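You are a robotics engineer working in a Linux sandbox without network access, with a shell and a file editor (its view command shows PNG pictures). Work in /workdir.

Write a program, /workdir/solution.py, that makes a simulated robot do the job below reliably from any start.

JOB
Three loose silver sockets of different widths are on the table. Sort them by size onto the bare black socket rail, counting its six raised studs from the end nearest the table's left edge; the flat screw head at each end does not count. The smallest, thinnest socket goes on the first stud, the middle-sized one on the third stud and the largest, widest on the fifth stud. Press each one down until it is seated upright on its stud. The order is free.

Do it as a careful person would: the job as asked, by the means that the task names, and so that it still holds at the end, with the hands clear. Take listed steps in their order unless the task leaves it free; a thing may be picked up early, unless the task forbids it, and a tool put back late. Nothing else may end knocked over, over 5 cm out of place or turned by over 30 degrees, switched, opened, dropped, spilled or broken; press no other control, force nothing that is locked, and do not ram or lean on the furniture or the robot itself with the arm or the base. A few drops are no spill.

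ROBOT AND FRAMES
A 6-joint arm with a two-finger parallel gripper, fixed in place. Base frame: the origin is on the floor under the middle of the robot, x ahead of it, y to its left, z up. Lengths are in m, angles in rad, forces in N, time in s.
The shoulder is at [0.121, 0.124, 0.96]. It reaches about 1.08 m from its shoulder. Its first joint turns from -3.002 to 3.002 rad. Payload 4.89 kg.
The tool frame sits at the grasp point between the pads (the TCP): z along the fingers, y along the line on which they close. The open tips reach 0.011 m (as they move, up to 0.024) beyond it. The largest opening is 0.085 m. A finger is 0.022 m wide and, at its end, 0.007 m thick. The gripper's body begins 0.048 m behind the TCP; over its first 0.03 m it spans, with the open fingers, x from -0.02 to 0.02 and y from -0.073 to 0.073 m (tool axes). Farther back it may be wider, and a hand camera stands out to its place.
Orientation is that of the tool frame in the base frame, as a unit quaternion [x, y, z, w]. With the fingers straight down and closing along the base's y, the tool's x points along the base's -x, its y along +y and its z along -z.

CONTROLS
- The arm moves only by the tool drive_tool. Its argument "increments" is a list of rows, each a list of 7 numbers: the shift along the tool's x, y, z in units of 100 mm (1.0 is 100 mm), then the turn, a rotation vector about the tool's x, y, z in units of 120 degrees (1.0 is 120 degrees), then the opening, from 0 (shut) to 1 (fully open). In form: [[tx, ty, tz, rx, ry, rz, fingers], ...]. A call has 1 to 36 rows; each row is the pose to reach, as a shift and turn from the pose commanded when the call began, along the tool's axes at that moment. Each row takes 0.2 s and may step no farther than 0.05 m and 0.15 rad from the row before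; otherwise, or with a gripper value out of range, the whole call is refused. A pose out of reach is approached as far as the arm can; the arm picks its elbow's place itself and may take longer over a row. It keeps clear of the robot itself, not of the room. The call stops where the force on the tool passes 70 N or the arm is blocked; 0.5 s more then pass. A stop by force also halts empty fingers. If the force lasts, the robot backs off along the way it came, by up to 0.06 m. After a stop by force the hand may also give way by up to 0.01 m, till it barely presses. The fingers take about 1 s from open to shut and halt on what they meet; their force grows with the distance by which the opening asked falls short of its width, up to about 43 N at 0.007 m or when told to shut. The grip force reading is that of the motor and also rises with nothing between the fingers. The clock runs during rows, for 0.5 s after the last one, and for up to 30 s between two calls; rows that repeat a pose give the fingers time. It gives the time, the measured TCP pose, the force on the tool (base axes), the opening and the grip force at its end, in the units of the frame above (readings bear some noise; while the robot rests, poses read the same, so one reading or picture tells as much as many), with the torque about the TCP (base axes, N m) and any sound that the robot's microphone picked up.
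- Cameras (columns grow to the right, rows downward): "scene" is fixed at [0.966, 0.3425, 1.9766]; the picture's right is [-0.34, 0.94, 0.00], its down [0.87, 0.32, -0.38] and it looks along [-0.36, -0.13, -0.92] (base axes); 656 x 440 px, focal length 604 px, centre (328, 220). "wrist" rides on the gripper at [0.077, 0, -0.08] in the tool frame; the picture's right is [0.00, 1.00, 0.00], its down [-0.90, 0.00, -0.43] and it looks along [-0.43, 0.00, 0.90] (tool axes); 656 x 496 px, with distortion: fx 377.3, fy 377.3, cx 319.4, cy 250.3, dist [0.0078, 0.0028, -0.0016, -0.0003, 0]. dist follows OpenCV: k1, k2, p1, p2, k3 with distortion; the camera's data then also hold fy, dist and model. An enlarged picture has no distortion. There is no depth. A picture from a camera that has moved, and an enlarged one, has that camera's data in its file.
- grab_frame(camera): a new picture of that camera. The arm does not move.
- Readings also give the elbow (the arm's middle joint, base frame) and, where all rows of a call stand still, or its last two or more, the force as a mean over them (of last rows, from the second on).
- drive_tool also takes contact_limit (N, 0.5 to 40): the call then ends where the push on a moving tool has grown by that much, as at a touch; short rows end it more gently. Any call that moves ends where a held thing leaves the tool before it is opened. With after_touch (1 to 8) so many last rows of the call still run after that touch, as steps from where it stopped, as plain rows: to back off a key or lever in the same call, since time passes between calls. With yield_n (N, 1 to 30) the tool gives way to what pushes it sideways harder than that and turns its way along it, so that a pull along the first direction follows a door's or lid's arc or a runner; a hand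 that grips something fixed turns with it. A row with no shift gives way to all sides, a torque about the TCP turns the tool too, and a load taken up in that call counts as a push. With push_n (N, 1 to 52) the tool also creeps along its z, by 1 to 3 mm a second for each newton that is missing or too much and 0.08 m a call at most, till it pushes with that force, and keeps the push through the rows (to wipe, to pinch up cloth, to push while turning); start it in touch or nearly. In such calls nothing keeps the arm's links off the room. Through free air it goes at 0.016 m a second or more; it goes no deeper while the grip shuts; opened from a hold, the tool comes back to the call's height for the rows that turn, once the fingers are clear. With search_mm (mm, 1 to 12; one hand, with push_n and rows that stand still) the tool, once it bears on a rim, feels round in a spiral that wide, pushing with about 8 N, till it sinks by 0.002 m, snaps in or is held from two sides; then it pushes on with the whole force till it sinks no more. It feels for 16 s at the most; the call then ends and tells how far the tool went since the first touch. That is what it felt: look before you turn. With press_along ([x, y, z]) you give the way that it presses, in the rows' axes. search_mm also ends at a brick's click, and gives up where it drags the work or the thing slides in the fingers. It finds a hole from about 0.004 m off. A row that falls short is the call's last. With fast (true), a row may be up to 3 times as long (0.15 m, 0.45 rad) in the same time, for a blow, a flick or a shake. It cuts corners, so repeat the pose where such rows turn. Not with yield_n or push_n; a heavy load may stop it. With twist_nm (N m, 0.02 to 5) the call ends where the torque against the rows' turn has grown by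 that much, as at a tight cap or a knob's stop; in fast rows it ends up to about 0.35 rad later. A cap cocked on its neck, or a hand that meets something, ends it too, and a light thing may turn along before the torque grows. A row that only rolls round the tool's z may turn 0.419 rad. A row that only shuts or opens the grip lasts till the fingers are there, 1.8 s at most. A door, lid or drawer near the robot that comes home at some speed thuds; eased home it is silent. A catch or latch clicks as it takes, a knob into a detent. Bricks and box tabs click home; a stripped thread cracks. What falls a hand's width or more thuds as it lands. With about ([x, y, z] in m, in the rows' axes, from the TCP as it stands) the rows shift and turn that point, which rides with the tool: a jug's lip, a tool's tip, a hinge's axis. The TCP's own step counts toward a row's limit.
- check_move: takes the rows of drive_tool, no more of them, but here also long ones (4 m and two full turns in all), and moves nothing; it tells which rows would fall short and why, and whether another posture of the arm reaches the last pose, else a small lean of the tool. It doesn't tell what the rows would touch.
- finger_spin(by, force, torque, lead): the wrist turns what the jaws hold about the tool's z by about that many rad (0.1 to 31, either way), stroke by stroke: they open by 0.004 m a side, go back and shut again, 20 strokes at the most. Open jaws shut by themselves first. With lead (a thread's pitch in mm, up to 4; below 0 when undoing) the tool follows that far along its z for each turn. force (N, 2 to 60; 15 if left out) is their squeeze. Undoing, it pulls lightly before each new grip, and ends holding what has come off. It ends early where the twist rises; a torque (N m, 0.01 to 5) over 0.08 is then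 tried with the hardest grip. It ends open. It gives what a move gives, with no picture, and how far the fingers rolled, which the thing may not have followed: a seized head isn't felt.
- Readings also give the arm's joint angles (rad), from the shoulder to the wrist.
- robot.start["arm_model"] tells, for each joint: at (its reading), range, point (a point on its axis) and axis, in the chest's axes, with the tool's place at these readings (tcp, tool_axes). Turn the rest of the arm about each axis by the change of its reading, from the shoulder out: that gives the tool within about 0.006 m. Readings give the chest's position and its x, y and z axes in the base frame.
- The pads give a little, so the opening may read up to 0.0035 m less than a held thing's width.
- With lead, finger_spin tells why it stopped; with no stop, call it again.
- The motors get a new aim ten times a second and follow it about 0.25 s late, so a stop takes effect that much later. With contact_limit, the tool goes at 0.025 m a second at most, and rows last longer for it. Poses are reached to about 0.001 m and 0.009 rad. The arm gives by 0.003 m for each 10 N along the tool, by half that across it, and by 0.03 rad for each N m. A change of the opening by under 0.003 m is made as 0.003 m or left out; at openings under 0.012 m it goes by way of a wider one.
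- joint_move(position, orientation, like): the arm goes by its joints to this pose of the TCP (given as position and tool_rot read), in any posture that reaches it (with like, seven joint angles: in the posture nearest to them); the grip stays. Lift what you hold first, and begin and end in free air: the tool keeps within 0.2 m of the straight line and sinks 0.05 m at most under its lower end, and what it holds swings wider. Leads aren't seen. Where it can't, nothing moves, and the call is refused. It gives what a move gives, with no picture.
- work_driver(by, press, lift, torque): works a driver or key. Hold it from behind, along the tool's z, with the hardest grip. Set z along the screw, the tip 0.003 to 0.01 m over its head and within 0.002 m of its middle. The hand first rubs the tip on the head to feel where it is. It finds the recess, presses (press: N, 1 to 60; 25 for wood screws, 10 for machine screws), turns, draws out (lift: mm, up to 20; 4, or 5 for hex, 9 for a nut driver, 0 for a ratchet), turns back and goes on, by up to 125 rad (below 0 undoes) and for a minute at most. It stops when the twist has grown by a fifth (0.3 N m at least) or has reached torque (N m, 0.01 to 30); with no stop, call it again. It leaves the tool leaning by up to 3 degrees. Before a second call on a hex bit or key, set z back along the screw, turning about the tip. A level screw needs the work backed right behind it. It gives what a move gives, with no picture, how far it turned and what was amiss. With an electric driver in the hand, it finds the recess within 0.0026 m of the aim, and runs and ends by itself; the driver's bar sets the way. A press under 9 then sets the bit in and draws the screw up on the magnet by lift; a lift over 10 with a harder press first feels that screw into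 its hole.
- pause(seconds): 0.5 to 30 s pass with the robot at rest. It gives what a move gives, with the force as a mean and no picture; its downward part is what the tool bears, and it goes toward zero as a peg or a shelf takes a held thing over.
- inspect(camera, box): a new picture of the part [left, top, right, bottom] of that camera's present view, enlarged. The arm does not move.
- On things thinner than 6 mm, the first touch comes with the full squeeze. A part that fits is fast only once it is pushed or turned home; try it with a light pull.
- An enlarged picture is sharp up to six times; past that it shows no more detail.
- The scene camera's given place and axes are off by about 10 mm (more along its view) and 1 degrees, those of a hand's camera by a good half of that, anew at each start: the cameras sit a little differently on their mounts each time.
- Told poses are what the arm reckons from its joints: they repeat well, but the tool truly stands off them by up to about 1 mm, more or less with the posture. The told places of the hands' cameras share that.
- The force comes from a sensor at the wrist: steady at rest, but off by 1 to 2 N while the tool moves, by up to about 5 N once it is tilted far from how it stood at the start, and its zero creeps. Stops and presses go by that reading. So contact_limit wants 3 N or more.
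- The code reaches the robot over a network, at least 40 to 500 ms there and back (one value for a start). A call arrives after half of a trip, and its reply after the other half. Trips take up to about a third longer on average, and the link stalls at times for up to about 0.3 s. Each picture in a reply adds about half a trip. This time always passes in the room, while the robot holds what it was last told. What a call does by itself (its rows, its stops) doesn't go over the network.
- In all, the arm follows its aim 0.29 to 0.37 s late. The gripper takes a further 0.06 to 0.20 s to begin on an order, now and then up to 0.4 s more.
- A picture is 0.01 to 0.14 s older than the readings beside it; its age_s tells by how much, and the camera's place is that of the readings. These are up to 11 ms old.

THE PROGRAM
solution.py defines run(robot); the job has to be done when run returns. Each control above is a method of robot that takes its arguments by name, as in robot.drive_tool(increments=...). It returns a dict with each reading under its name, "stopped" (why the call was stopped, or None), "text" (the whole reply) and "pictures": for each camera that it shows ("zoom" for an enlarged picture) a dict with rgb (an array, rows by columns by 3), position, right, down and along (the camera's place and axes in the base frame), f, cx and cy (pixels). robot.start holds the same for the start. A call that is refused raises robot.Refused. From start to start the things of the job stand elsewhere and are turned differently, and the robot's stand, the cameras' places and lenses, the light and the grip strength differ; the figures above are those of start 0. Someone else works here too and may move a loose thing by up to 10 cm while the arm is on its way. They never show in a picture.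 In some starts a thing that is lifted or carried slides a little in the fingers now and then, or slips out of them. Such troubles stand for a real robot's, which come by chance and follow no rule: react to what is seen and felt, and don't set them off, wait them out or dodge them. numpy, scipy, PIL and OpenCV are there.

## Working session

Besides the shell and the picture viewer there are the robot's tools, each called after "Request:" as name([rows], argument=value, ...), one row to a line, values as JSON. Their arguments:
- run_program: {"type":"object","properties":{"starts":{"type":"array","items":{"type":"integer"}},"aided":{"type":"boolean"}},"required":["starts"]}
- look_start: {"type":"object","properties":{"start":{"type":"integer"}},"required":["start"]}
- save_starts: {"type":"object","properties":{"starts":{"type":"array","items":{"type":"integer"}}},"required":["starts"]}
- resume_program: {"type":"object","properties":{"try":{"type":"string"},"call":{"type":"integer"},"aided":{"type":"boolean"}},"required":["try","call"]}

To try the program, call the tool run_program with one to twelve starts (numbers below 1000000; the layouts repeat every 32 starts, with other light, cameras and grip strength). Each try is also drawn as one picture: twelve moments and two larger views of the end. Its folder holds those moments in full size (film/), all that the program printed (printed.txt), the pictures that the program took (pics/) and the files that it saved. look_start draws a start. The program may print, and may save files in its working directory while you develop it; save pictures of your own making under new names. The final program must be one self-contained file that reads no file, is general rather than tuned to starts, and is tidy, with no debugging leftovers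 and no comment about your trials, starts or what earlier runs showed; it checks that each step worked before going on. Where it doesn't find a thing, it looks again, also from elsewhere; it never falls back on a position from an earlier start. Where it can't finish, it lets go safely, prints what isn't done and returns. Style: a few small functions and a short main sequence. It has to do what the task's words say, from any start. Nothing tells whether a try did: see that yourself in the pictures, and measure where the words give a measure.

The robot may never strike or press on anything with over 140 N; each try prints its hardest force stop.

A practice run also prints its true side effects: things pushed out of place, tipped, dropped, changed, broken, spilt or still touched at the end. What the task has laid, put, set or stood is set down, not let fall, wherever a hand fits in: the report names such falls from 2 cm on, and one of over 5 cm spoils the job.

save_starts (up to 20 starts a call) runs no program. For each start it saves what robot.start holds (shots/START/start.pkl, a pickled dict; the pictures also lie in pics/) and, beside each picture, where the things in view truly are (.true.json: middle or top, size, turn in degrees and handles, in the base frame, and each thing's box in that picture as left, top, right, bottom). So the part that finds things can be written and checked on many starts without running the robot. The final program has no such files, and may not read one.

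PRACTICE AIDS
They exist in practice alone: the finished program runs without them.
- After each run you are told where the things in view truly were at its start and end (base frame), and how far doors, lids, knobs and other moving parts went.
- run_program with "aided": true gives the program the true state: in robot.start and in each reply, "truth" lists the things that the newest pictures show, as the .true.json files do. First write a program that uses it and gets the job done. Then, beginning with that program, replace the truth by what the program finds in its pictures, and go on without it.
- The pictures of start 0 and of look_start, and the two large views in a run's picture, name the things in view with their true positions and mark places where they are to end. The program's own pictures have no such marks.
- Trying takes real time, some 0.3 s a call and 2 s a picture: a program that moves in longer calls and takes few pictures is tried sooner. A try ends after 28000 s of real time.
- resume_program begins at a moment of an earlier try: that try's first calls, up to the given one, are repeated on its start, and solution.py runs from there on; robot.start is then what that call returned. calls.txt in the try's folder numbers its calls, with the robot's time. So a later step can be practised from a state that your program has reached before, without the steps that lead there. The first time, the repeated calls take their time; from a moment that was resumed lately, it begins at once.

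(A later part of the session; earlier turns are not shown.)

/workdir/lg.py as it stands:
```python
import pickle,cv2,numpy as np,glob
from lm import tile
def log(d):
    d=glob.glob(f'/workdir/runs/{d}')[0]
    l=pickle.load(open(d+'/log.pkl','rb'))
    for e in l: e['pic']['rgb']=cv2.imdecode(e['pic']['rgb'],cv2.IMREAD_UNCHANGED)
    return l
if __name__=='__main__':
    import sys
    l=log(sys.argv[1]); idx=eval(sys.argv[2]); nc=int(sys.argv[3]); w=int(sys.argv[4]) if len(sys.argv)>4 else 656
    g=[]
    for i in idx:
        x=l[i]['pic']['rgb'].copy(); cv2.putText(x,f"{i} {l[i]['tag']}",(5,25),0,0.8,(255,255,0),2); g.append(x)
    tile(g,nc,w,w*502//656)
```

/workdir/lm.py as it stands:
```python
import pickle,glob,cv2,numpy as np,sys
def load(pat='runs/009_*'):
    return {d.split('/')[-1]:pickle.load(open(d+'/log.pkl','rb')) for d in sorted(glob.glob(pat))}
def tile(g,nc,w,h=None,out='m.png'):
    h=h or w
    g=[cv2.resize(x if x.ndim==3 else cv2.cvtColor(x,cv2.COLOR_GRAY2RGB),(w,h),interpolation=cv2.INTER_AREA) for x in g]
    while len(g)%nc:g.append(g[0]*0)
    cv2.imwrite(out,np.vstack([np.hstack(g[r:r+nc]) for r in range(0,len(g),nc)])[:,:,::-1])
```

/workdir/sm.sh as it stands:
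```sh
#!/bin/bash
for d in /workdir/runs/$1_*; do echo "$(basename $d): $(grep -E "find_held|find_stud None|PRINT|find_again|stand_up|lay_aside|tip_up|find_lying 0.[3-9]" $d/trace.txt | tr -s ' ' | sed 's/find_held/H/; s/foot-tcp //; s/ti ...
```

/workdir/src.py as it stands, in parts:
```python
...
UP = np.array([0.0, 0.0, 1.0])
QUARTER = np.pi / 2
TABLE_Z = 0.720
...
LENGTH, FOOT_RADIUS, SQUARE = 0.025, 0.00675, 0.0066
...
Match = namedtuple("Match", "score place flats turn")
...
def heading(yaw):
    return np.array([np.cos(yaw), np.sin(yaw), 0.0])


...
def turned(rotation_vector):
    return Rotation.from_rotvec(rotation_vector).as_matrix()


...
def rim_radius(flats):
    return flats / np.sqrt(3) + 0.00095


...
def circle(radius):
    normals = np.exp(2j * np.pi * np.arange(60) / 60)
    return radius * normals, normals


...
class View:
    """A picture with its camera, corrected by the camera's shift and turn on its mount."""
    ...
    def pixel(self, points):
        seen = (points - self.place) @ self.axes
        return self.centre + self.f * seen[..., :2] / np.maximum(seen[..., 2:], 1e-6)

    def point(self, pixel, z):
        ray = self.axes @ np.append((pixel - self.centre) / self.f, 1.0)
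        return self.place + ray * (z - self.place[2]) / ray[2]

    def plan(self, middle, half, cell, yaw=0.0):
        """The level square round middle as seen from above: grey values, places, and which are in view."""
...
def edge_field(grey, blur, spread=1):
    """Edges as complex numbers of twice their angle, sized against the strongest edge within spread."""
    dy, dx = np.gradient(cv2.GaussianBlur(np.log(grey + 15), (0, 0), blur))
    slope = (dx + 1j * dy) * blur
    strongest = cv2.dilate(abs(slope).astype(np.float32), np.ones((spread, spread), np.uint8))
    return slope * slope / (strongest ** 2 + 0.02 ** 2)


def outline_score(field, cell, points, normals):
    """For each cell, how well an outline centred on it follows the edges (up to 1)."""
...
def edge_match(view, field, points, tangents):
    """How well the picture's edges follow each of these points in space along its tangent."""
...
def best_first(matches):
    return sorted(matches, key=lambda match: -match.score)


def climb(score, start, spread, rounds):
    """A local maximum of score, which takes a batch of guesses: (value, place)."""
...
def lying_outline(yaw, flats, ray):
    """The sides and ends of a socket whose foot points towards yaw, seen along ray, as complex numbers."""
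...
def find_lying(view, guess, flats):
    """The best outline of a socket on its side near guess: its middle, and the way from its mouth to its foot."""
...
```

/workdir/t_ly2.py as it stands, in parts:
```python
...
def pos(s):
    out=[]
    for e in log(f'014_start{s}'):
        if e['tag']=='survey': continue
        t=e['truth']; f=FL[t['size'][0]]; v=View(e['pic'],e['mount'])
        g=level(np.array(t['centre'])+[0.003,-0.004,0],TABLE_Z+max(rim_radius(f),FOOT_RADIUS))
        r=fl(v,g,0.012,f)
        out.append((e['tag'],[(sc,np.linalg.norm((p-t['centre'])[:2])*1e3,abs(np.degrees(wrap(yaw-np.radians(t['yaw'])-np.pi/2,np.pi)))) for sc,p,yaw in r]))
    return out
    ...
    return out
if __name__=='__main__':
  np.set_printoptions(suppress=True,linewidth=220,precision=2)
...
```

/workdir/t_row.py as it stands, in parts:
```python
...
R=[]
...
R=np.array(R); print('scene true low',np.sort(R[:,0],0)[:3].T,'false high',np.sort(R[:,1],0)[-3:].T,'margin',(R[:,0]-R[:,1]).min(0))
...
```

Request:
run_program(starts=[1003,0,20,21,13,16], aided=true)

```text
start 1003: the program ran to its end; ended at 295 s after 186 calls; force stops 0; side effects: none; picture: runs/021_start1003/film.png
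truly, at the start (base frame, m): socket middle [0.116, 0.692, 0.732], turned 47.0 degrees; socket stud middle [0.182, 0.862, 0.728], turned 0.0 degrees; socket middle [0.097, 0.771, 0.732], turned -110.0 degrees; socket stud middle [0.248, 0.862, 0.728], turned 0.0 degrees; socket middle [0.23, 0.787, 0.732], turned -153.0 degrees; socket stud middle [0.314, 0.862, 0.728], turned 0.0 degrees; nut middle [0.425, 0.845, 0.724], turned 0.0 degrees
truly, at the end (base frame, m): socket middle [0.182, 0.862, 0.742], turned 90.0 degrees; socket stud middle [0.182, 0.862, 0.728], turned 0.0 degrees; socket middle [0.248, 0.862, 0.742], turned -90.0 degrees; socket stud middle [0.248, 0.862, 0.728], turned 0.0 degrees; socket middle [0.314, 0.862, 0.742], turned -90.0 degrees; socket stud middle [0.314, 0.862, 0.728], turned 0.0 degrees; bolt middle [0.265, 0.915, 0.729], turned 10.0 degrees; bolt middle [0.34, 0.915, 0.729], turned 35.0 degrees; air valve lever middle [0.203, 0.98, 0.927], turned to 0.0 degrees (shut 0.0, open 90.0); nut middle [0.425, 0.845, 0.724], turned 0.0 degrees; air line plug middle [0.405, 0.966, 0.726], turned 0.0 degrees; nut middle [0.453, 0.851, 0.724], turned 25.0 degrees; spanner middle [0.03, 0.88, 0.724], turned 8.0 degrees; hex key middle [0.47, 0.98, 0.722], turned -50.0 degrees; spanner middle [0.02, 0.825, 0.723], turned 3.0 degrees; drain cock middle [0.02, 0.981, 0.741], turned to 0.0 degrees (shut 0.0, open 90.0)
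truly, parts that move: air valve lever turns from 0 (shut) to 90 (open) degrees: 0 at the start, 0 to 0 on the way, 0 at the end; drain cock turns from 0 (shut) to 90 (open) degrees: 0 at the start, 0 to 0 on the way, 0 at the end
Stud 5: emulated slip.
All three sockets are seated.

start 0: the program ran to its end; ended at 293 s after 180 calls; force stops 0; side effects: none; picture: runs/021_start0/film.png
truly, at the start (base frame, m): socket middle [0.41, 0.359, 0.732], turned 159.0 degrees; socket stud middle [0.703, 0.446, 0.728], turned -45.0 degrees; socket middle [0.394, 0.459, 0.732], turned -93.0 degrees; socket stud middle [0.749, 0.399, 0.728], turned -45.0 degrees; socket middle [0.616, 0.406, 0.732], turned 178.0 degrees; socket stud middle [0.796, 0.352, 0.728], turned -45.0 degrees
truly, at the end (base frame, m): socket middle [0.703, 0.446, 0.742], turned 140.0 degrees; socket stud middle [0.703, 0.446, 0.728], turned -45.0 degrees; socket middle [0.749, 0.399, 0.742], turned -51.0 degrees; socket stud middle [0.749, 0.399, 0.728], turned -45.0 degrees; socket middle [0.796, 0.352, 0.742], turned 135.0 degrees; socket stud middle [0.796, 0.352, 0.728], turned -45.0 degrees; bolt middle [0.827, 0.396, 0.729], turned -10.0 degrees; bolt middle [0.774, 0.449, 0.729], turned -35.0 degrees; air valve lever middle [0.801, 0.515, 0.927], turned to 0.0 degrees (shut 0.0, open 90.0); nut middle [0.838, 0.287, 0.724], turned -45.0 degrees; nut middle [0.862, 0.271, 0.724], turned -20.0 degrees; nut middle [0.886, 0.256, 0.724], turned 5.0 degrees; pressure knob middle [0.775, 0.606, 0.962], turned to 135.0 degrees (shut 0.0, open 270.0); hex key middle [0.99, 0.326, 0.722], turned -95.0 degrees; spanner middle [0.608, 0.566, 0.724], turned -37.0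 degrees; spanner middle [0.562, 0.534, 0.723], turned -42.0 degrees
truly, parts that move: air valve lever turns from 0 (shut) to 90 (open) degrees: 0 at the start, 0 to 0 on the way, 0 at the end; pressure knob turns from 0 (shut) to 270 (open) degrees: 135 at the start, 135 to 135 on the way, 135 at the end; drain cock turns from 0 (shut) to 90 (open) degrees: 0 at the start, 0 to 0 on the way, 0 at the end; compressor switch turns from 0 (shut) to 90 (open) degrees: 0 at the start, 0 to 0 on the way, 0 at the end; safety valve ring slides from 0 (shut) to 8 (open) mm: -0 at the start, -0 to -0 on the way, -0 at the end
Stud 3: emulated slip.
All three sockets are seated.

start 20: the program ran to its end; ended at 724 s after 329 calls; force stops 0; side effects: none; picture: runs/021_start20/film.png
truly, at the start (base frame, m): socket middle [0.278, 0.642, 0.732], turned 149.0 degrees; socket stud middle [0.282, 0.862, 0.728], turned 0.0 degrees; socket middle [0.14, 0.719, 0.732], turned 164.0 degrees; socket stud middle [0.348, 0.862, 0.728], turned 0.0 degrees; socket middle [0.344, 0.696, 0.732], turned 146.0 degrees; socket stud middle [0.414, 0.862, 0.728], turned 0.0 degrees
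truly, at the end (base frame, m): socket middle [0.282, 0.862, 0.742], turned -179.0 degrees; socket stud middle [0.282, 0.862, 0.728], turned 0.0 degrees; socket middle [0.399, 0.714, 0.732], turned -89.0 degrees; socket stud middle [0.348, 0.862, 0.728], turned 0.0 degrees; socket middle [0.414, 0.862, 0.742], turned -179.0 degrees; socket stud middle [0.414, 0.862, 0.728], turned 0.0 degrees; nut middle [0.511, 0.845, 0.724], turned 0.0 degrees; nut middle [0.539, 0.851, 0.724], turned 25.0 degrees; bolt middle [0.426, 0.915, 0.729], turned 35.0 degrees; nut middle [0.567, 0.857, 0.724], turned 50.0 degrees; bolt middle [0.351, 0.915, 0.729], turned 10.0 degrees; air line plug middle [0.505, 0.966, 0.726], turned 0.0 degrees; washer middle [0.65, 0.85, 0.721], turned 0.0 degrees; hex key middle [0.57, 0.98, 0.722], turned -50.0 degrees; washer middle [0.68, 0.858, 0.721], turned 0.0 degrees; spanner middle [0.12, 0.825, 0.723], turned 3.0 degrees
truly, parts that move: drain cock turns from 0 (shut) to 90 (open) degrees: 0 at the start, 0 to 0 on the way, 0 at the end
Stud 3: emulated slip.
Stud 3: a pose is out of reach.
Stud 3: the stud is out of reach.
Not done: the sockets for studs [3, 5]

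start 21: the program ran to its end; ended at 642 s after 270 calls; force stops 2, the hardest at 79 N; side effects: none; picture: runs/021_start21/film.png
truly, at the start (base frame, m): socket middle [0.474, 0.419, 0.732], turned -161.0 degrees; socket stud middle [0.738, 0.41, 0.728], turned -45.0 degrees; socket middle [0.465, 0.525, 0.732], turned -101.0 degrees; socket stud middle [0.785, 0.364, 0.728], turned -45.0 degrees; socket middle [0.684, 0.391, 0.732], turned 84.0 degrees; socket stud middle [0.831, 0.317, 0.728], turned -45.0 degrees; spanner middle [0.597, 0.499, 0.723], turned -42.0 degrees; nut middle [0.88, 0.258, 0.724], turned -45.0 degrees; air valve lever middle [0.836, 0.479, 0.927], turned to 0.0 degrees (shut 0.0, open 90.0); nut middle [0.904, 0.243, 0.724], turned -20.0 degrees
truly, at the end (base frame, m): socket middle [0.735, 0.442, 0.731], turned 103.0 degrees; socket stud middle [0.738, 0.41, 0.728], turned -45.0 degrees; socket middle [0.785, 0.364, 0.742], turned -136.0 degrees; socket stud middle [0.785, 0.364, 0.728], turned -45.0 degrees; socket middle [0.831, 0.317, 0.742], turned 45.0 degrees; socket stud middle [0.831, 0.317, 0.728], turned -45.0 degrees; bolt middle [0.87, 0.368, 0.729], turned -10.0 degrees; bolt middle [0.817, 0.421, 0.729], turned -35.0 degrees; air valve lever middle [0.837, 0.479, 0.927], turned to 0.4 degrees (shut 0.0, open 90.0); nut middle [0.88, 0.258, 0.724], turned -45.0 degrees; nut middle [0.904, 0.243, 0.724], turned -20.0 degrees; nut middle [0.928, 0.227, 0.724], turned 5.0 degrees; air line plug middle [0.969, 0.326, 0.726], turned -45.0 degrees; pressure knob middle [0.811, 0.571, 0.962], turned to 135.0 degrees (shut 0.0, open 270.0); spanner middle [0.643, 0.531, 0.724], turned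 -37.0 degrees; hex key middle [1.025, 0.29, 0.722], turned -95.0 degrees
truly, parts that move: air valve lever turns from 0 (shut) to 90 (open) degrees: 0 at the start, 0 to 0.4 on the way, 0.4 at the end; pressure knob turns from 0 (shut) to 270 (open) degrees: 135 at the start, 135 to 135 on the way, 135 at the end; compressor switch turns from 0 (shut) to 90 (open) degrees: 0 at the start, 0 to 0 on the way, 0 at the end; safety valve ring slides from 0 (shut) to 8 (open) mm: -0 at the start, -0 to -0 on the way, -0 at the end; drain cock turns from 0 (shut) to 90 (open) degrees: 0 at the start, 0 to 0 on the way, 0 at the end
Stud 1: emulated slip.
Stud 1: something is in the fingers' way.
Stud 1: a move was stopped: stopped in row 9: the force on the tool passed its limit at 70 N (the readings are from after the stop); the commanded pose is now the measured one.
Not done: the sockets for studs [1]

start 13: the program ran to its end; ended at 329 s after 183 calls; force stops 0; side effects: none; picture: runs/021_start13/film.png
truly, at the start (base frame, m): socket middle [0.121, 0.67, 0.732], turned -75.0 degrees; socket stud middle [0.182, 0.862, 0.728], turned 0.0 degrees; socket middle [0.054, 0.685, 0.732], turned 151.0 degrees; socket stud middle [0.248, 0.862, 0.728], turned 0.0 degrees; socket middle [0.143, 0.787, 0.732], turned 85.0 degrees; socket stud middle [0.314, 0.862, 0.728], turned 0.0 degrees; air valve lever middle [0.203, 0.98, 0.927], turned to 0.0 degrees (shut 0.0, open 90.0); nut middle [0.427, 0.845, 0.724], turned 0.0 degrees
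truly, at the end (base frame, m): socket middle [0.182, 0.862, 0.742], turned -90.0 degrees; socket stud middle [0.182, 0.862, 0.728], turned 0.0 degrees; socket middle [0.248, 0.862, 0.742], turned -90.0 degrees; socket stud middle [0.248, 0.862, 0.728], turned 0.0 degrees; socket middle [0.314, 0.862, 0.742], turned 90.0 degrees; socket stud middle [0.314, 0.862, 0.728], turned 0.0 degrees; bolt middle [0.267, 0.915, 0.729], turned 10.0 degrees; bolt middle [0.342, 0.915, 0.729], turned 35.0 degrees; air valve lever middle [0.203, 0.98, 0.927], turned to 0.0 degrees (shut 0.0, open 90.0); nut middle [0.427, 0.845, 0.724], turned 0.0 degrees; nut middle [0.455, 0.851, 0.724], turned 25.0 degrees; air line plug middle [0.405, 0.966, 0.726], turned 0.0 degrees; pressure knob middle [0.12, 1.027, 0.962], turned to 135.0 degrees (shut 0.0, open 270.0); hex key middle [0.47, 0.98, 0.722], turned -50.0 degrees; spanner middle [0.03, 0.88, 0.724], turned 8.0 degrees; spanner middle [0.02, 0.825, 0.723], turned 3.0 degrees
truly, parts that move: air valve lever turns from 0 (shut) to 90 (open) degrees: 0 at the start, 0 to 0 on the way, 0 at the end; pressure knob turns from 0 (shut) to 270 (open) degrees: 135 at the start, 135 to 135 on the way, 135 at the end
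Stud 3: emulated slip.
All three sockets are seated.

start 16: the program ran to its end; ended at 287 s after 178 calls; force stops 0; side effects: none; picture: runs/021_start16/film.png
truly, at the start (base frame, m): socket middle [0.423, 0.341, 0.732], turned 65.0 degrees; socket stud middle [0.703, 0.445, 0.728], turned -45.0 degrees; socket middle [0.38, 0.407, 0.732], turned -70.0 degrees; socket stud middle [0.75, 0.399, 0.728], turned -45.0 degrees; socket middle [0.61, 0.383, 0.732], turned 165.0 degrees; socket stud middle [0.796, 0.352, 0.728], turned -45.0 degrees; spanner middle [0.562, 0.534, 0.723], turned -42.0 degrees; nut middle [0.863, 0.262, 0.724], turned -45.0 degrees; air valve lever middle [0.801, 0.514, 0.927], turned to 0.0 degrees (shut 0.0, open 90.0); bolt middle [0.799, 0.424, 0.729], turned -35.0 degrees; bolt middle [0.852, 0.371, 0.729], turned -10.0 degrees; nut middle [0.887, 0.246, 0.724], turned -20.0 degrees; spanner middle [0.608, 0.566, 0.724], turned -37.0 degrees
truly, at the end (base frame, m): socket middle [0.703, 0.445, 0.742], turned 47.0 degrees; socket stud middle [0.703, 0.445, 0.728], turned -45.0 degrees; socket middle [0.75, 0.399, 0.742], turned -45.0 degrees; socket stud middle [0.75, 0.399, 0.728], turned -45.0 degrees; socket middle [0.796, 0.352, 0.742], turned -45.0 degrees; socket stud middle [0.796, 0.352, 0.728], turned -45.0 degrees; bolt middle [0.799, 0.424, 0.729], turned -35.0 degrees; bolt middle [0.852, 0.371, 0.729], turned -10.0 degrees; air valve lever middle [0.801, 0.514, 0.927], turned to 0.0 degrees (shut 0.0, open 90.0); nut middle [0.863, 0.262, 0.724], turned -45.0 degrees; nut middle [0.887, 0.246, 0.724], turned -20.0 degrees; pressure knob middle [0.776, 0.606, 0.962], turned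 to 135.0 degrees (shut 0.0, open 270.0); hex key middle [0.99, 0.325, 0.722], turned -95.0 degrees; spanner middle [0.608, 0.566, 0.724], turned -37.0 degrees; spanner middle [0.562, 0.534, 0.723], turned -42.0 degrees; drain cock middle [0.672, 0.644, 0.741], turned to 0.0 degrees (shut 0.0, open 90.0)
truly, parts that move: air valve lever turns from 0 (shut) to 90 (open) degrees: 0 at the start, 0 to 0 on the way, 0 at the end; pressure knob turns from 0 (shut) to 270 (open) degrees: 135 at the start, 135 to 135 on the way, 135 at the end; compressor switch turns from 0 (shut) to 90 (open) degrees: 0 at the start, 0 to 0 on the way, 0 at the end; safety valve ring slides from 0 (shut) to 8 (open) mm: -0 at the start, -0 to -0 on the way, -0 at the end; drain cock turns from 0 (shut) to 90 (open) degrees: 0 at the start, 0 to 0 on the way, 0 at the end
Stud 5: emulated slip.
All three sockets are seated.
```

```bash
cd /workdir && grep -A34 -m1 "^stand_up" runs/021_start20/trace.txt | cut -c1-150; echo ......; grep -B14 -A3 "force on the tool passed" runs/021_start21/trace.txt | cut -c1-170 | head -60; ./sm.sh 021 1200 | grep -E "start(20|21)"
```

```text
stand_up [2]
     #155 302.7 [0.0372, 0.842, 0.7904] [0.6, 0.4, -0.2] 0.0376   
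     #156 look 66 [(0.014, [0.282, 0.862, 0.742], -179.0, 0), (0.017, [0.143, 0.742, 0.729], 178.0, 82), (0.019, [0.414, 0.862, 0.742], -179.0, 0)]
   find_lying 0.16 [0.0598, 0.8164, 0.7286] turn 138
     #157 308.0 [0.0381, 0.8414, 0.7909] [0.6, 0.7, -0.6] 0.0376   
     #158 look 67 [(0.014, [0.282, 0.862, 0.742], -179.0, 0), (0.017, [0.143, 0.742, 0.729], 178.0, 82), (0.019, [0.414, 0.862, 0.742], -179.0, 0)]
   find_lying 0.25 [0.0505, 0.8161, 0.7286] turn 60
     #159 313.3 [0.038, 0.8418, 0.7908] [0.5, 0.6, -1.0] 0.0376   
     #160 look 68 [(0.014, [0.282, 0.862, 0.742], -179.0, 0), (0.017, [0.143, 0.742, 0.729], 178.0, 82), (0.019, [0.414, 0.862, 0.742], -179.0, 0)]
   find_lying 0.19 [0.0565, 0.8656, 0.7286] turn 60
     #161 317.8 [0.0381, 0.8419, 0.7908] [1.1, 0.4, -0.1] 0.0376   
     #162 look 69 [(0.014, [0.282, 0.862, 0.742], -179.0, 0), (0.017, [0.143, 0.742, 0.729], 178.0, 82), (0.019, [0.414, 0.862, 0.742], -179.0, 0)]
   find_lying 0.21 [0.0541, 0.8623, 0.7286] turn 72
stand_up [2]
     #163 322.4 [0.1925, 0.8845, 0.7905] [0.4, 1.6, -0.4] 0.0376   
     #164 look 70 [(0.014, [0.282, 0.862, 0.742], -179.0, 0), (0.017, [0.143, 0.742, 0.729], 178.0, 82), (0.019, [0.414, 0.862, 0.742], -179.0, 0)]
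   find_lying 0.20 [0.2035, 0.8872, 0.7286] turn 24
     #165 327.1 [0.1933, 0.8835, 0.7917] [-0.1, 0.7, -0.5] 0.0376   
     #166 look 71 [(0.014, [0.282, 0.862, 0.742], -179.0, 0), (0.017, [0.143, 0.742, 0.729], 178.0, 82), (0.019, [0.414, 0.862, 0.742], -179.0, 0)]
   find_lying 0.27 [0.183, 0.8824, 0.7286] turn 180
     #167 332.7 [0.1929, 0.8836, 0.7905] [0.5, -0.1, -0.2] 0.0376   
     #168 look 72 [(0.014, [0.282, 0.862, 0.742], -179.0, 0), (0.017, [0.143, 0.742, 0.729], 178.0, 82), (0.019, [0.414, 0.862, 0.742], -179.0, 0)]
   find_lying 0.27 [0.1887, 0.8839, 0.7286] turn 198
     #169 337.5 [0.1929, 0.8835, 0.7906] [0.4, 0.9, -0.7] 0.0376   
     #170 look 73 [(0.014, [0.282, 0.862, 0.742], -179.0, 0), (0.017, [0.143, 0.742, 0.729], 178.0, 82), (0.019, [0.414, 0.862, 0.742], -179.0, 0)]
   find_lying 0.23 [0.1867, 0.8845, 0.7286] turn 198
stand_up [2]
     #171 341.6 [0.18, 0.8225, 0.7918] [0.5, 0.6, -0.4] 0.0376   
     #172 look 74 [(0.014, [0.282, 0.862, 0.742], -179.0, 0), (0.017, [0.143, 0.742, 0.729], 178.0, 82), (0.019, [0.414, 0.862, 0.742], -179.0, 0)]
   find_lying 0.16 [0.1845, 0.8284, 0.7286] turn 204
     #173 346.3 [0.1803, 0.824, 0.7907] [0.7, 0.2, -0.2] 0.0376   
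     #174 look 75 [(0.014, [0.282, 0.862, 0.742], -179.0, 0), (0.017, [0.143, 0.742, 0.729], 178.0, 82), (0.019, [0.414, 0.862, 0.742], -179.0, 0)]
   find_lying 0.23 [0.1608, 0.8209, 0.7286] turn 12
     #175 351.9 [0.1803, 0.8232, 0.7907] [0.3, 0.8, 0.3] 0.0376   
     #176 look 76 [(0.014, [0.282, 0.862, 0.742], -179.0, 0), (0.017, [0.143, 0.742, 0.729], 178.0, 82), (0.019, [0.414, 0.862, 0.742], -179.0, 0)]
......
     #191 look 89 [(0.014, [0.735, 0.442, 0.731], 103.0, 113), (0.017, [0.785, 0.364, 0.742], -136.0, 0), (0.019, [0.831, 0.317, 0.742], 45.0, 0)]
   find_lying 0.24 [0.8346, 0.3238, 0.7262] turn 48
stand_up [0]
     #192 432.3 [0.8057, 0.4174, 0.7899] [0.7, -10.1, -1.0] 0.0327   
     #193 look 90 [(0.014, [0.735, 0.442, 0.731], 103.0, 113), (0.017, [0.785, 0.364, 0.742], -136.0, 0), (0.019, [0.831, 0.317, 0.742], 45.0, 0)]
   find_lying 0.37 [0.8281, 0.4106, 0.7262] turn 144
lay_aside [0]
     #194 438.4 [0.8281, 0.4113, 0.7676] [-0.3, -5.9, 1.4] 0.0327   
     #195 439.8 [0.8272, 0.411, 0.7656] [1.2, -3.2, 1.8] 0.0327   
     #196 441.2 [0.828, 0.411, 0.7654] [1.6, -2.1, 0.0] 0.0327   
     #197 443.0 [0.8277, 0.4109, 0.758] [0.3, -0.1, 0.6] 0.0327 {'contact_limit': 5}  stopped in row 4: the force on the tool changed by as much as was asked; the command
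PRINT Stud 1: something is in the fingers' way.
let_go [0]
     #198 444.6 [0.828, 0.4108, 0.7582] [0.7, -1.8, 0.3] 0.0327   
     #199 446.5 [0.8206, 0.4035, 0.7668] [0.0, 0.0, 1.8] 0.0327   stopped in row 5: the force on the tool passed its limit at 79 N (the readings are from after the stop);
check []
     #200 448.3 [0.8204, 0.403, 0.8087] [0.1, -0.4, 0.5] 0.0327   
     #201 450.5 [0.8204, 0.403, 0.8085] [0.2, -0.6, 0.5] 0.0847   
--
   find_mouth 0.35 [0.6335, 0.4507, 0.745] 10.3 turn 5 off [3.5, -4.5]
   find_mouth 0.35 [0.8672, 0.254, 0.745] 14.3 turn 15 off [-9.8, -0.2]
   find_mouth 0.38 [0.57, 0.5622, 0.745] 15.3 turn 20 off [-11.0, 0.0]
   find_mouth 0.37 [0.7718, 0.4324, 0.745] 10.3 turn 50 off [-11.2, 16.2]
   find_mouth 0.37 [0.7715, 0.4324, 0.745] 10.3 turn 55 off [-14.5, 0.2]
   find_mouth 0.33 [0.6885, 0.4797, 0.745] 13.3 turn 10 off [5.5, -4.5]
   find_lying 0.16 [0.541, 0.5369, 0.7262] turn 36
   find_lying 0.21 [0.6418, 0.4556, 0.7262] turn 144
   find_lying 0.18 [0.8785, 0.2554, 0.7262] turn 162
   find_lying 0.13 [0.6239, 0.5611, 0.7262] turn 138
   find_lying 0.33 [0.8019, 0.4209, 0.7262] turn 12
   find_lying 0.33 [0.8018, 0.4209, 0.7262] turn 12
   find_lying 0.25 [0.6667, 0.5072, 0.7262] turn 324
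stand_up [0]
     #264 634.2 [0.7674, 0.4232, 0.8121] [-1.8, -0.7, -0.2] 0.0327   stopped in row 9: the force on the tool passed its limit at 70 N (the readings are from after the sto
PRINT Stud 1: a move was stopped: stopped in row 9: the force on the tool passed its limit at 70 N (the readings are from after the stop); the commanded pose is now the m
let_go [0]
     #265 635.8 [0.7673, 0.4234, 0.8129] [-0.6, -1.8, -1.6] 0.0327   
check []
021_start20:  H 0.63 [0.6, -1.5, 34.4] [-0.1, -0.2];PRINT emulated drop 2 0.001034014390713489;PRINT Stud 3: emulated slip.; H 0.66 [3.0, -1.0, 33.9] [-4.7, -0.6];find_again [2]; find_lying 0.30 [0.1438, 0.7426, 0.7286] turn 270; find_lying 0.34 [0.1431, 0.7431, 0.7286] turn 276; find_lying 0.34 [0.1803, 0.823, 0.7286] turn 186; find_lying 0.48 [0.0379, 0.8419, 0.7286] turn 336; find_lying 0.35 [0.1929, 0.8836, 0.7286] turn 192;stand_up [2];stand_up [2];stand_up [2];stand_up [2]; find_lying 0.30 [0.1443, 0.7422, 0.7286] turn 270; find_lying 0.47 [0.1451, 0.7417, 0.7286] turn 264; find_lying 0.48 [0.1452, 0.742, 0.7286] turn 264; find_lying 0.40 [0.4039, 0.9068, 0.7286] turn 216; find_lying 0.38 [0.4037, 0.9066, 0.7286] turn 216;stand_up [2];stand_up [2];stand_up [2];PRINT Stud 3: a pose is out of reach.;find_again [2]; find_lying 0.31 [0.1439, 0.7427, 0.7286] turn 270;stand_up [2]; find_lying 0.34 [0.1429, 0.7426, 0.7286] turn 276; find_lying 0.31 [0.18, 0.8227, 0.7286] turn 186; find_lying 0.45 [0.0361, 0.844, 0.7286] turn 336;stand_up [2];stand_up [2]; find_lying 0.31 [0.1444, 0.742, 0.7286] turn 270;lay_aside [2]; find_lying 0.45 [0.4173, 0.7142, 0.7286] turn 0;tip_up [2];PRINT Stud 3: the s snaps: 35 25 
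021_start21: PRINT emulated drop 0 0.9759831406965547;PRINT Stud 1: emulated slip.; H 0.67 [0.4, 0.1, 34.1] [-0.2, -0.1]; H 0.66 [0.8, 0.1, 34.2] [-0.1, -0.1];find_again [0]; find_lying 0.32 [0.5499, 0.6553, 0.7262] turn 84;stand_up [0]; find_lying 0.44 [0.5671, 0.5355, 0.7262] turn 294; find_lying 0.33 [0.6645, 0.5096, 0.7262] turn 318;stand_up [0];stand_up [0]; find_lying 0.32 [0.8044, 0.4197, 0.7262] turn 12; find_lying 0.42 [0.8502, 0.3373, 0.7262] turn 348;stand_up [0];stand_up [0]; find_lying 0.37 [0.8281, 0.4106, 0.7262] turn 144;lay_aside [0];PRINT Stud 1: something is in the fingers' way.;find_again [0]; find_lying 0.30 [0.55, 0.6402, 0.7262] turn 258; find_lying 0.45 [0.5663, 0.5409, 0.7262] turn 114; find_lying 0.35 [0.665, 0.5082, 0.7262] turn 138;stand_up [0];stand_up [0]; find_lying 0.33 [0.8019, 0.4209, 0.7262] turn 12; find_lying 0.33 [0.8018, 0.4209, 0.7262] turn 12;stand_up [0];PRINT Stud 1: a move was stopped: stopped in row 9: the force on the tool passed its limit at 70 N (the readings are from after the stop); the commanded pose is now the measured one.;PRINT Not done: the sockets for studs [1]; snaps: 15 35 
```

View /workdir/runs/021_start20/film.png

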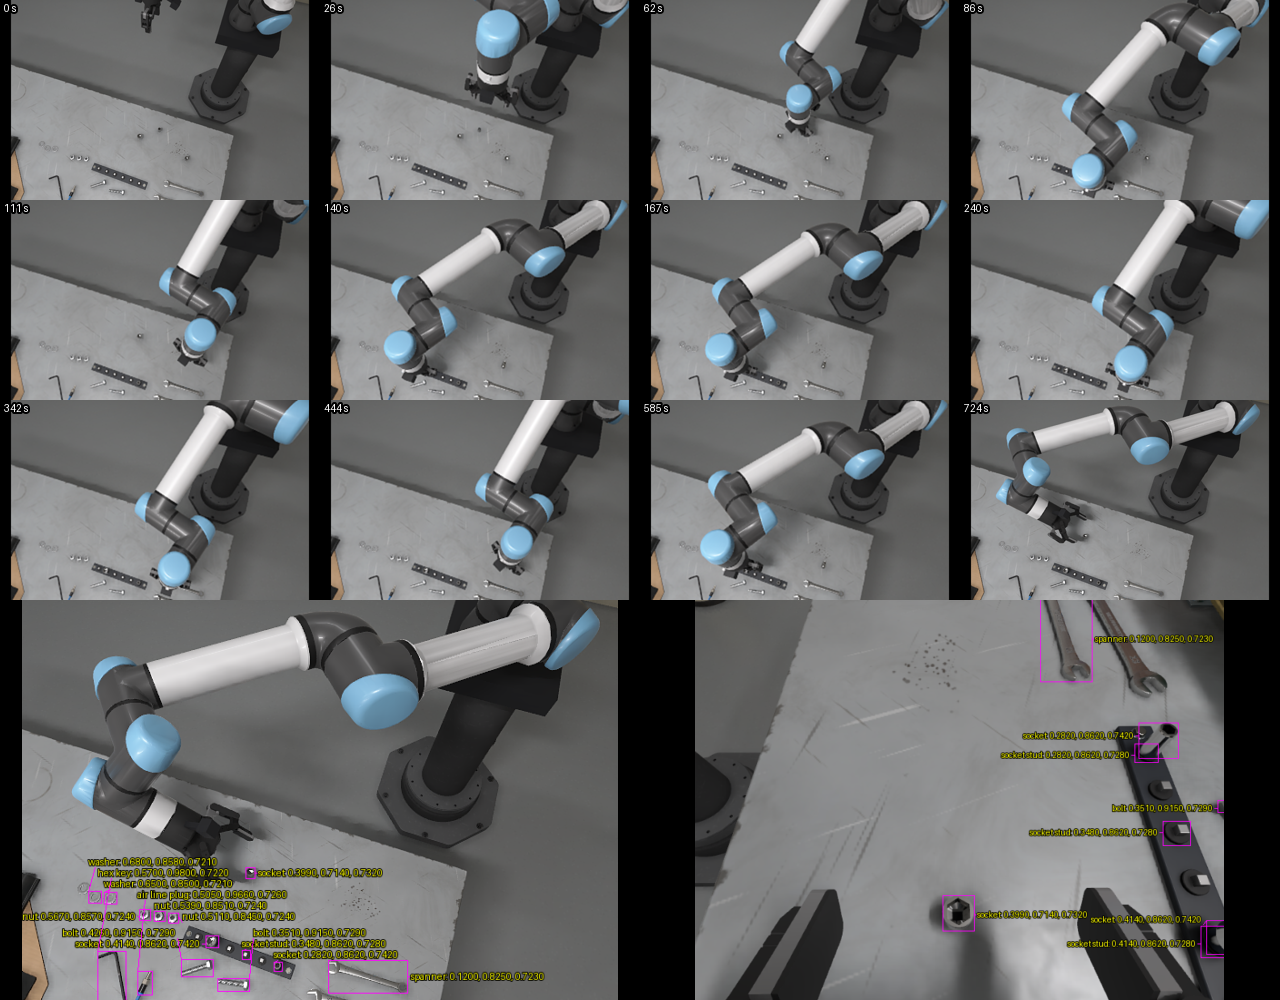

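```bash
cd /workdir && cat > t_ly3.py <<'EOF'
from src import *
from lg import *
import glob,sys,pickle
FL={0.014:0.0083,0.017:0.0123,0.019:0.0143}
D=[]
for s in (25,26,27,28):
    for e in log(f'014_start{s}'):
        if e['tag'] in('far','hover'):
            t=e['truth']; D.append(dict(kind='far' if e['tag']=='far' else 'close',pic=e['pic'],mount=e['mount'],guess=np.array(t['centre'])+[0.003,-0.004,0],flats=FL[t['size'][0]],t=t,name=f'{s}'))
for d in sorted(glob.glob('runs/02[01]_*')):
    L=log(d[5:]); lying=None; seen=[]
    for i,e in enumerate(L):
        ly=[t for t in (e['truth'] or []) if t['name']=='socket' and t['tilt']>60]
        if ly: lying=ly[0]
        if e['tag'] not in('find_again','stand_up','let_go') or not e['args'] or lying is None: continue
        v=View(e['pic'],e['mount']); g=v.point(v.pixel(e['args'][0]),0.728)
        key=np.r_[g,e['p'],e['R'][0]*0.05]
        if any(np.linalg.norm(key-k)<0.012 for k in seen): continue
        seen.append(key)
        dist=np.linalg.norm((g-lying['centre'])[:2])
        if 0.025<dist<0.06: continue
        D.append(dict(kind='far' if e['p'][2]>0.9 else 'close',pic=e['pic'],mount=e['mount'],guess=e['args'][0],flats=FL[lying['size'][0]],t=lying if dist<0.03 else None,name=f'{d[5:]} {i}'))
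pickle.dump(D,open('lying.pkl','wb'))
import collections; print(collections.Counter((x['kind'],x['t'] is not None) for x in D))
g=[]
for x in D:
    if x['name'][0]=='0' and x['t']:
        v=View(x['pic'],x['mount']); m=find_lying(v,x['guess'],x['flats']); im=x['pic']['rgb'].copy()
        pts=np.concatenate(lying_outline(m.turn,x['flats'],m.place-v.place))
        for q in v.pixel(m.place+np.c_[pts.real,pts.imag,0*pts.real]): cv2.circle(im,tuple(int(a) for a in q),2,(255,0,0),-1)
        cv2.putText(im,f"{x['name'][9:]} {m.score:.2f} t{x['t']['tilt']}",(5,35),0,1.2,(255,255,0),2); g.append((m.score,im))
g.sort(key=lambda a:a[0]); print(np.round([a[0] for a in g],2)); tile([a[1] for a in g[:12]],4,492,376)
EOF
python3 t_ly3.py
```

```text
Counter({('far', False): 114, ('close', False): 48, ('close', True): 40, ('far', True): 27})
[0.18 0.24 0.26 0.3  0.3  0.33 0.34 0.34 0.36 0.36 0.36 0.37 0.37 0.39
 0.41 0.42 0.44 0.44 0.45 0.45 0.46 0.47 0.48 0.49 0.49 0.5  0.5  0.51
 0.55 0.56 0.57]
```

View /workdir/m.png

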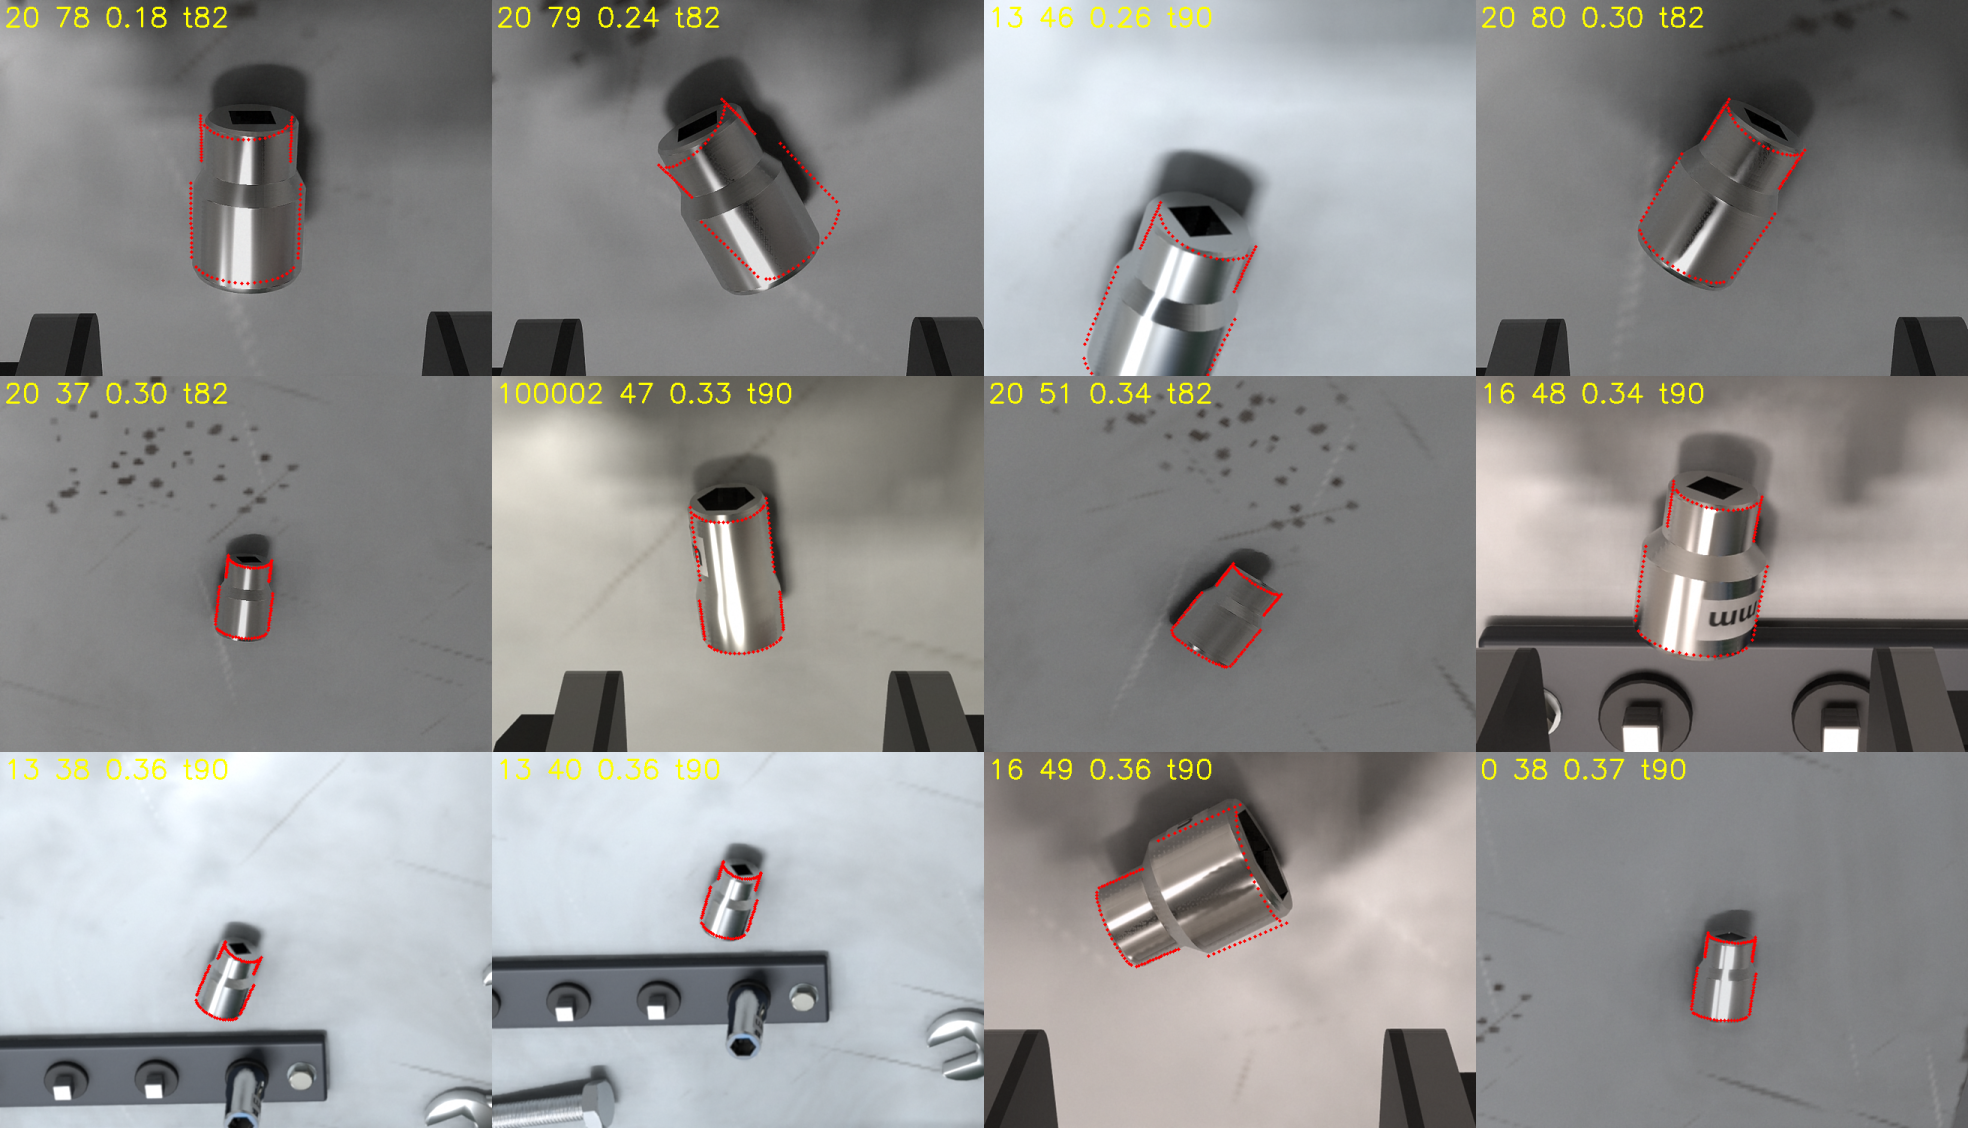

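```bash
cd /workdir && cat > t_ly4.py <<'EOF'
from src import *
import pickle,sys,time
from multiprocessing import Pool
def outline(yaw, flats, ray, arcs):
    axis, arc = heading(yaw), np.linspace(0.3, np.pi - 0.3, 20)[:, None]
    side = np.cross(axis, ray) / np.linalg.norm(np.cross(axis, ray))
    arch, lines = np.cos(arc) * side + np.sin(arc) * np.cross(axis, side), []
    ex=[]
    for end, shoulder, radius in ((-0.0122, 0.0025, rim_radius(flats) + 0.0005), (0.0122, 0.005, FOOT_RADIUS)):
        length = np.linspace(end, shoulder, 20)[:, None] * axis
        lines += [length + radius * side, length - radius * side, end * axis + radius * arch]
        ex+=[shoulder*axis+radius*arch]
    return np.array(lines+(ex if arcs else []))
def sharp(grey,k):
    return edge_field(np.exp(np.log(grey + 15) - cv2.GaussianBlur(np.log(grey + 15), (0, 0), 2.5*k) + 4) - 15, k)
VAR=[(1.0,0,0),(1.5,0,0),(1.0,1,0),(1.5,1,0),(1.0,1,1),(1.5,1,1)]
def fl(view, guess, flats):
    cell, guess = 0.0003, view.point(view.pixel(guess), TABLE_Z + rim_radius(flats) + 0.0005)
    grey, places, inside = view.plan(guess, 0.035, cell)
    field, matches, ray = sharp(grey,1.0) * inside, [], guess-view.place
    within=np.linalg.norm(places-guess,axis=2)<0.025
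    for yaw in np.radians(np.arange(0, 360, 6)):
        lines=outline(yaw,flats,ray,0)
        flat = (lines - lines[..., 2:] * ray / ray[2]) @ [1, 1j, 0]
        ways = np.gradient(flat, axis=1).ravel()
        score = outline_score(field, cell, flat.ravel(), 1j * ways / abs(ways))*within
        peak = np.unravel_index(score.argmax(), score.shape)
        matches.append(Match(score[peak], places[peak], flats, yaw))
    out=[]
    for k,arcs,two in VAR:
        edges=sharp(view.grey(),k)
        def refined(m):
            lines = outline(m.turn, flats, m.place - view.place,arcs)
            points, tangents = lines.reshape(-1, 3), np.gradient(lines, axis=1).reshape(-1, 3)
            def score(x):
                turn = turned(x[:, 3:4] * UP + np.clip(x[:, 2:3],-0.06,0.16) * heading(m.turn + QUARTER)).transpose(0, 2, 1)
                parts = edge_match(view, edges, (m.place + x[:,:3]*[1,1,0])[:,None] + points @ turn, 1000*tangents @ turn).reshape(len(x), len(lines), -1).mean(axis=2)
                return (parts.mean(1) + (np.sort(parts[:,:6],1)[:,:2].mean(1) if two else parts[:,:6].min(1))) / 2
            s,x=climb(score,np.zeros(4),np.array([0.0008,0.0008,0.08,0.06]),15)
            return Match(s,m.place+x[:3]*[1,1,0],flats,m.turn+x[3])
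        out.append(best_first(refined(m) for m in best_first(matches)[:5])[0])
    return out
def one(x):
    r=fl(View(x['pic'],x['mount']),x['guess'],x['flats']); t=x['t']
    return [(m.score,np.linalg.norm((m.place-t['centre'])[:2])*1e3 if t else 0,m.turn) for m in r]
if __name__=='__main__':
    np.set_printoptions(suppress=True,linewidth=220,precision=2)
    D=pickle.load(open('lying.pkl','rb'))
    with Pool(2) as p: R=np.array(p.map(one,D))
    pickle.dump(R,open('ly4.pkl','wb'))
    for kind in('far','close'):
        P=np.array([x['kind']==kind and x['t'] is not None for x in D]); N=np.array([x['kind']==kind and x['t'] is None for x in D])
        print(kind); print(np.c_[np.sort(R[P,:,0],0)[:6].T,np.sort(R[N,:,0],0)[-6:].T,np.sort(R[P,:,1],0)[-4:].T])
EOF
time OMP_NUM_THREADS=1 python3 t_ly4.py
```

```text
far
[[0.36 0.4  0.4  0.41 0.44 0.44 0.37 0.37 0.39 0.39 0.48 0.5  2.34 2.5  2.62 3.11]
 [0.41 0.42 0.42 0.44 0.46 0.47 0.42 0.43 0.44 0.47 0.53 0.62 2.23 2.42 2.56 3.1 ]
 [0.3  0.3  0.35 0.37 0.38 0.39 0.31 0.32 0.32 0.32 0.41 0.44 2.16 2.34 2.52 2.62]
 [0.32 0.32 0.38 0.39 0.39 0.39 0.36 0.36 0.39 0.39 0.47 0.55 2.5  2.6  2.84 3.07]
 [0.3  0.32 0.38 0.38 0.39 0.4  0.33 0.37 0.37 0.41 0.43 0.44 2.31 2.4  2.49 2.65]
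 [0.32 0.35 0.39 0.41 0.42 0.43 0.41 0.42 0.42 0.43 0.48 0.56 2.39 2.44 2.55 3.  ]]
close
[[0.21 0.23 0.31 0.38 0.38 0.39 0.27 0.27 0.28 0.28 0.31 0.33 2.1  2.12 4.65 7.33]
 [0.3  0.34 0.42 0.42 0.44 0.47 0.3  0.3  0.31 0.33 0.33 0.41 2.2  2.21 4.69 7.47]
 [0.19 0.2  0.26 0.3  0.34 0.34 0.22 0.22 0.22 0.23 0.26 0.36 2.08 2.15 4.65 7.26]
 [0.26 0.26 0.35 0.38 0.38 0.38 0.25 0.25 0.27 0.28 0.28 0.4  2.24 2.4  4.69 7.98]
 [0.2  0.25 0.26 0.33 0.36 0.36 0.24 0.25 0.25 0.28 0.29 0.36 2.14 2.23 3.84 4.54]
 [0.29 0.3  0.37 0.38 0.4  0.42 0.28 0.28 0.31 0.32 0.33 0.42 2.23 2.39 4.56 7.56]]
real	2m54.687s
user	5m42.026s
sys	0m0.453s
```

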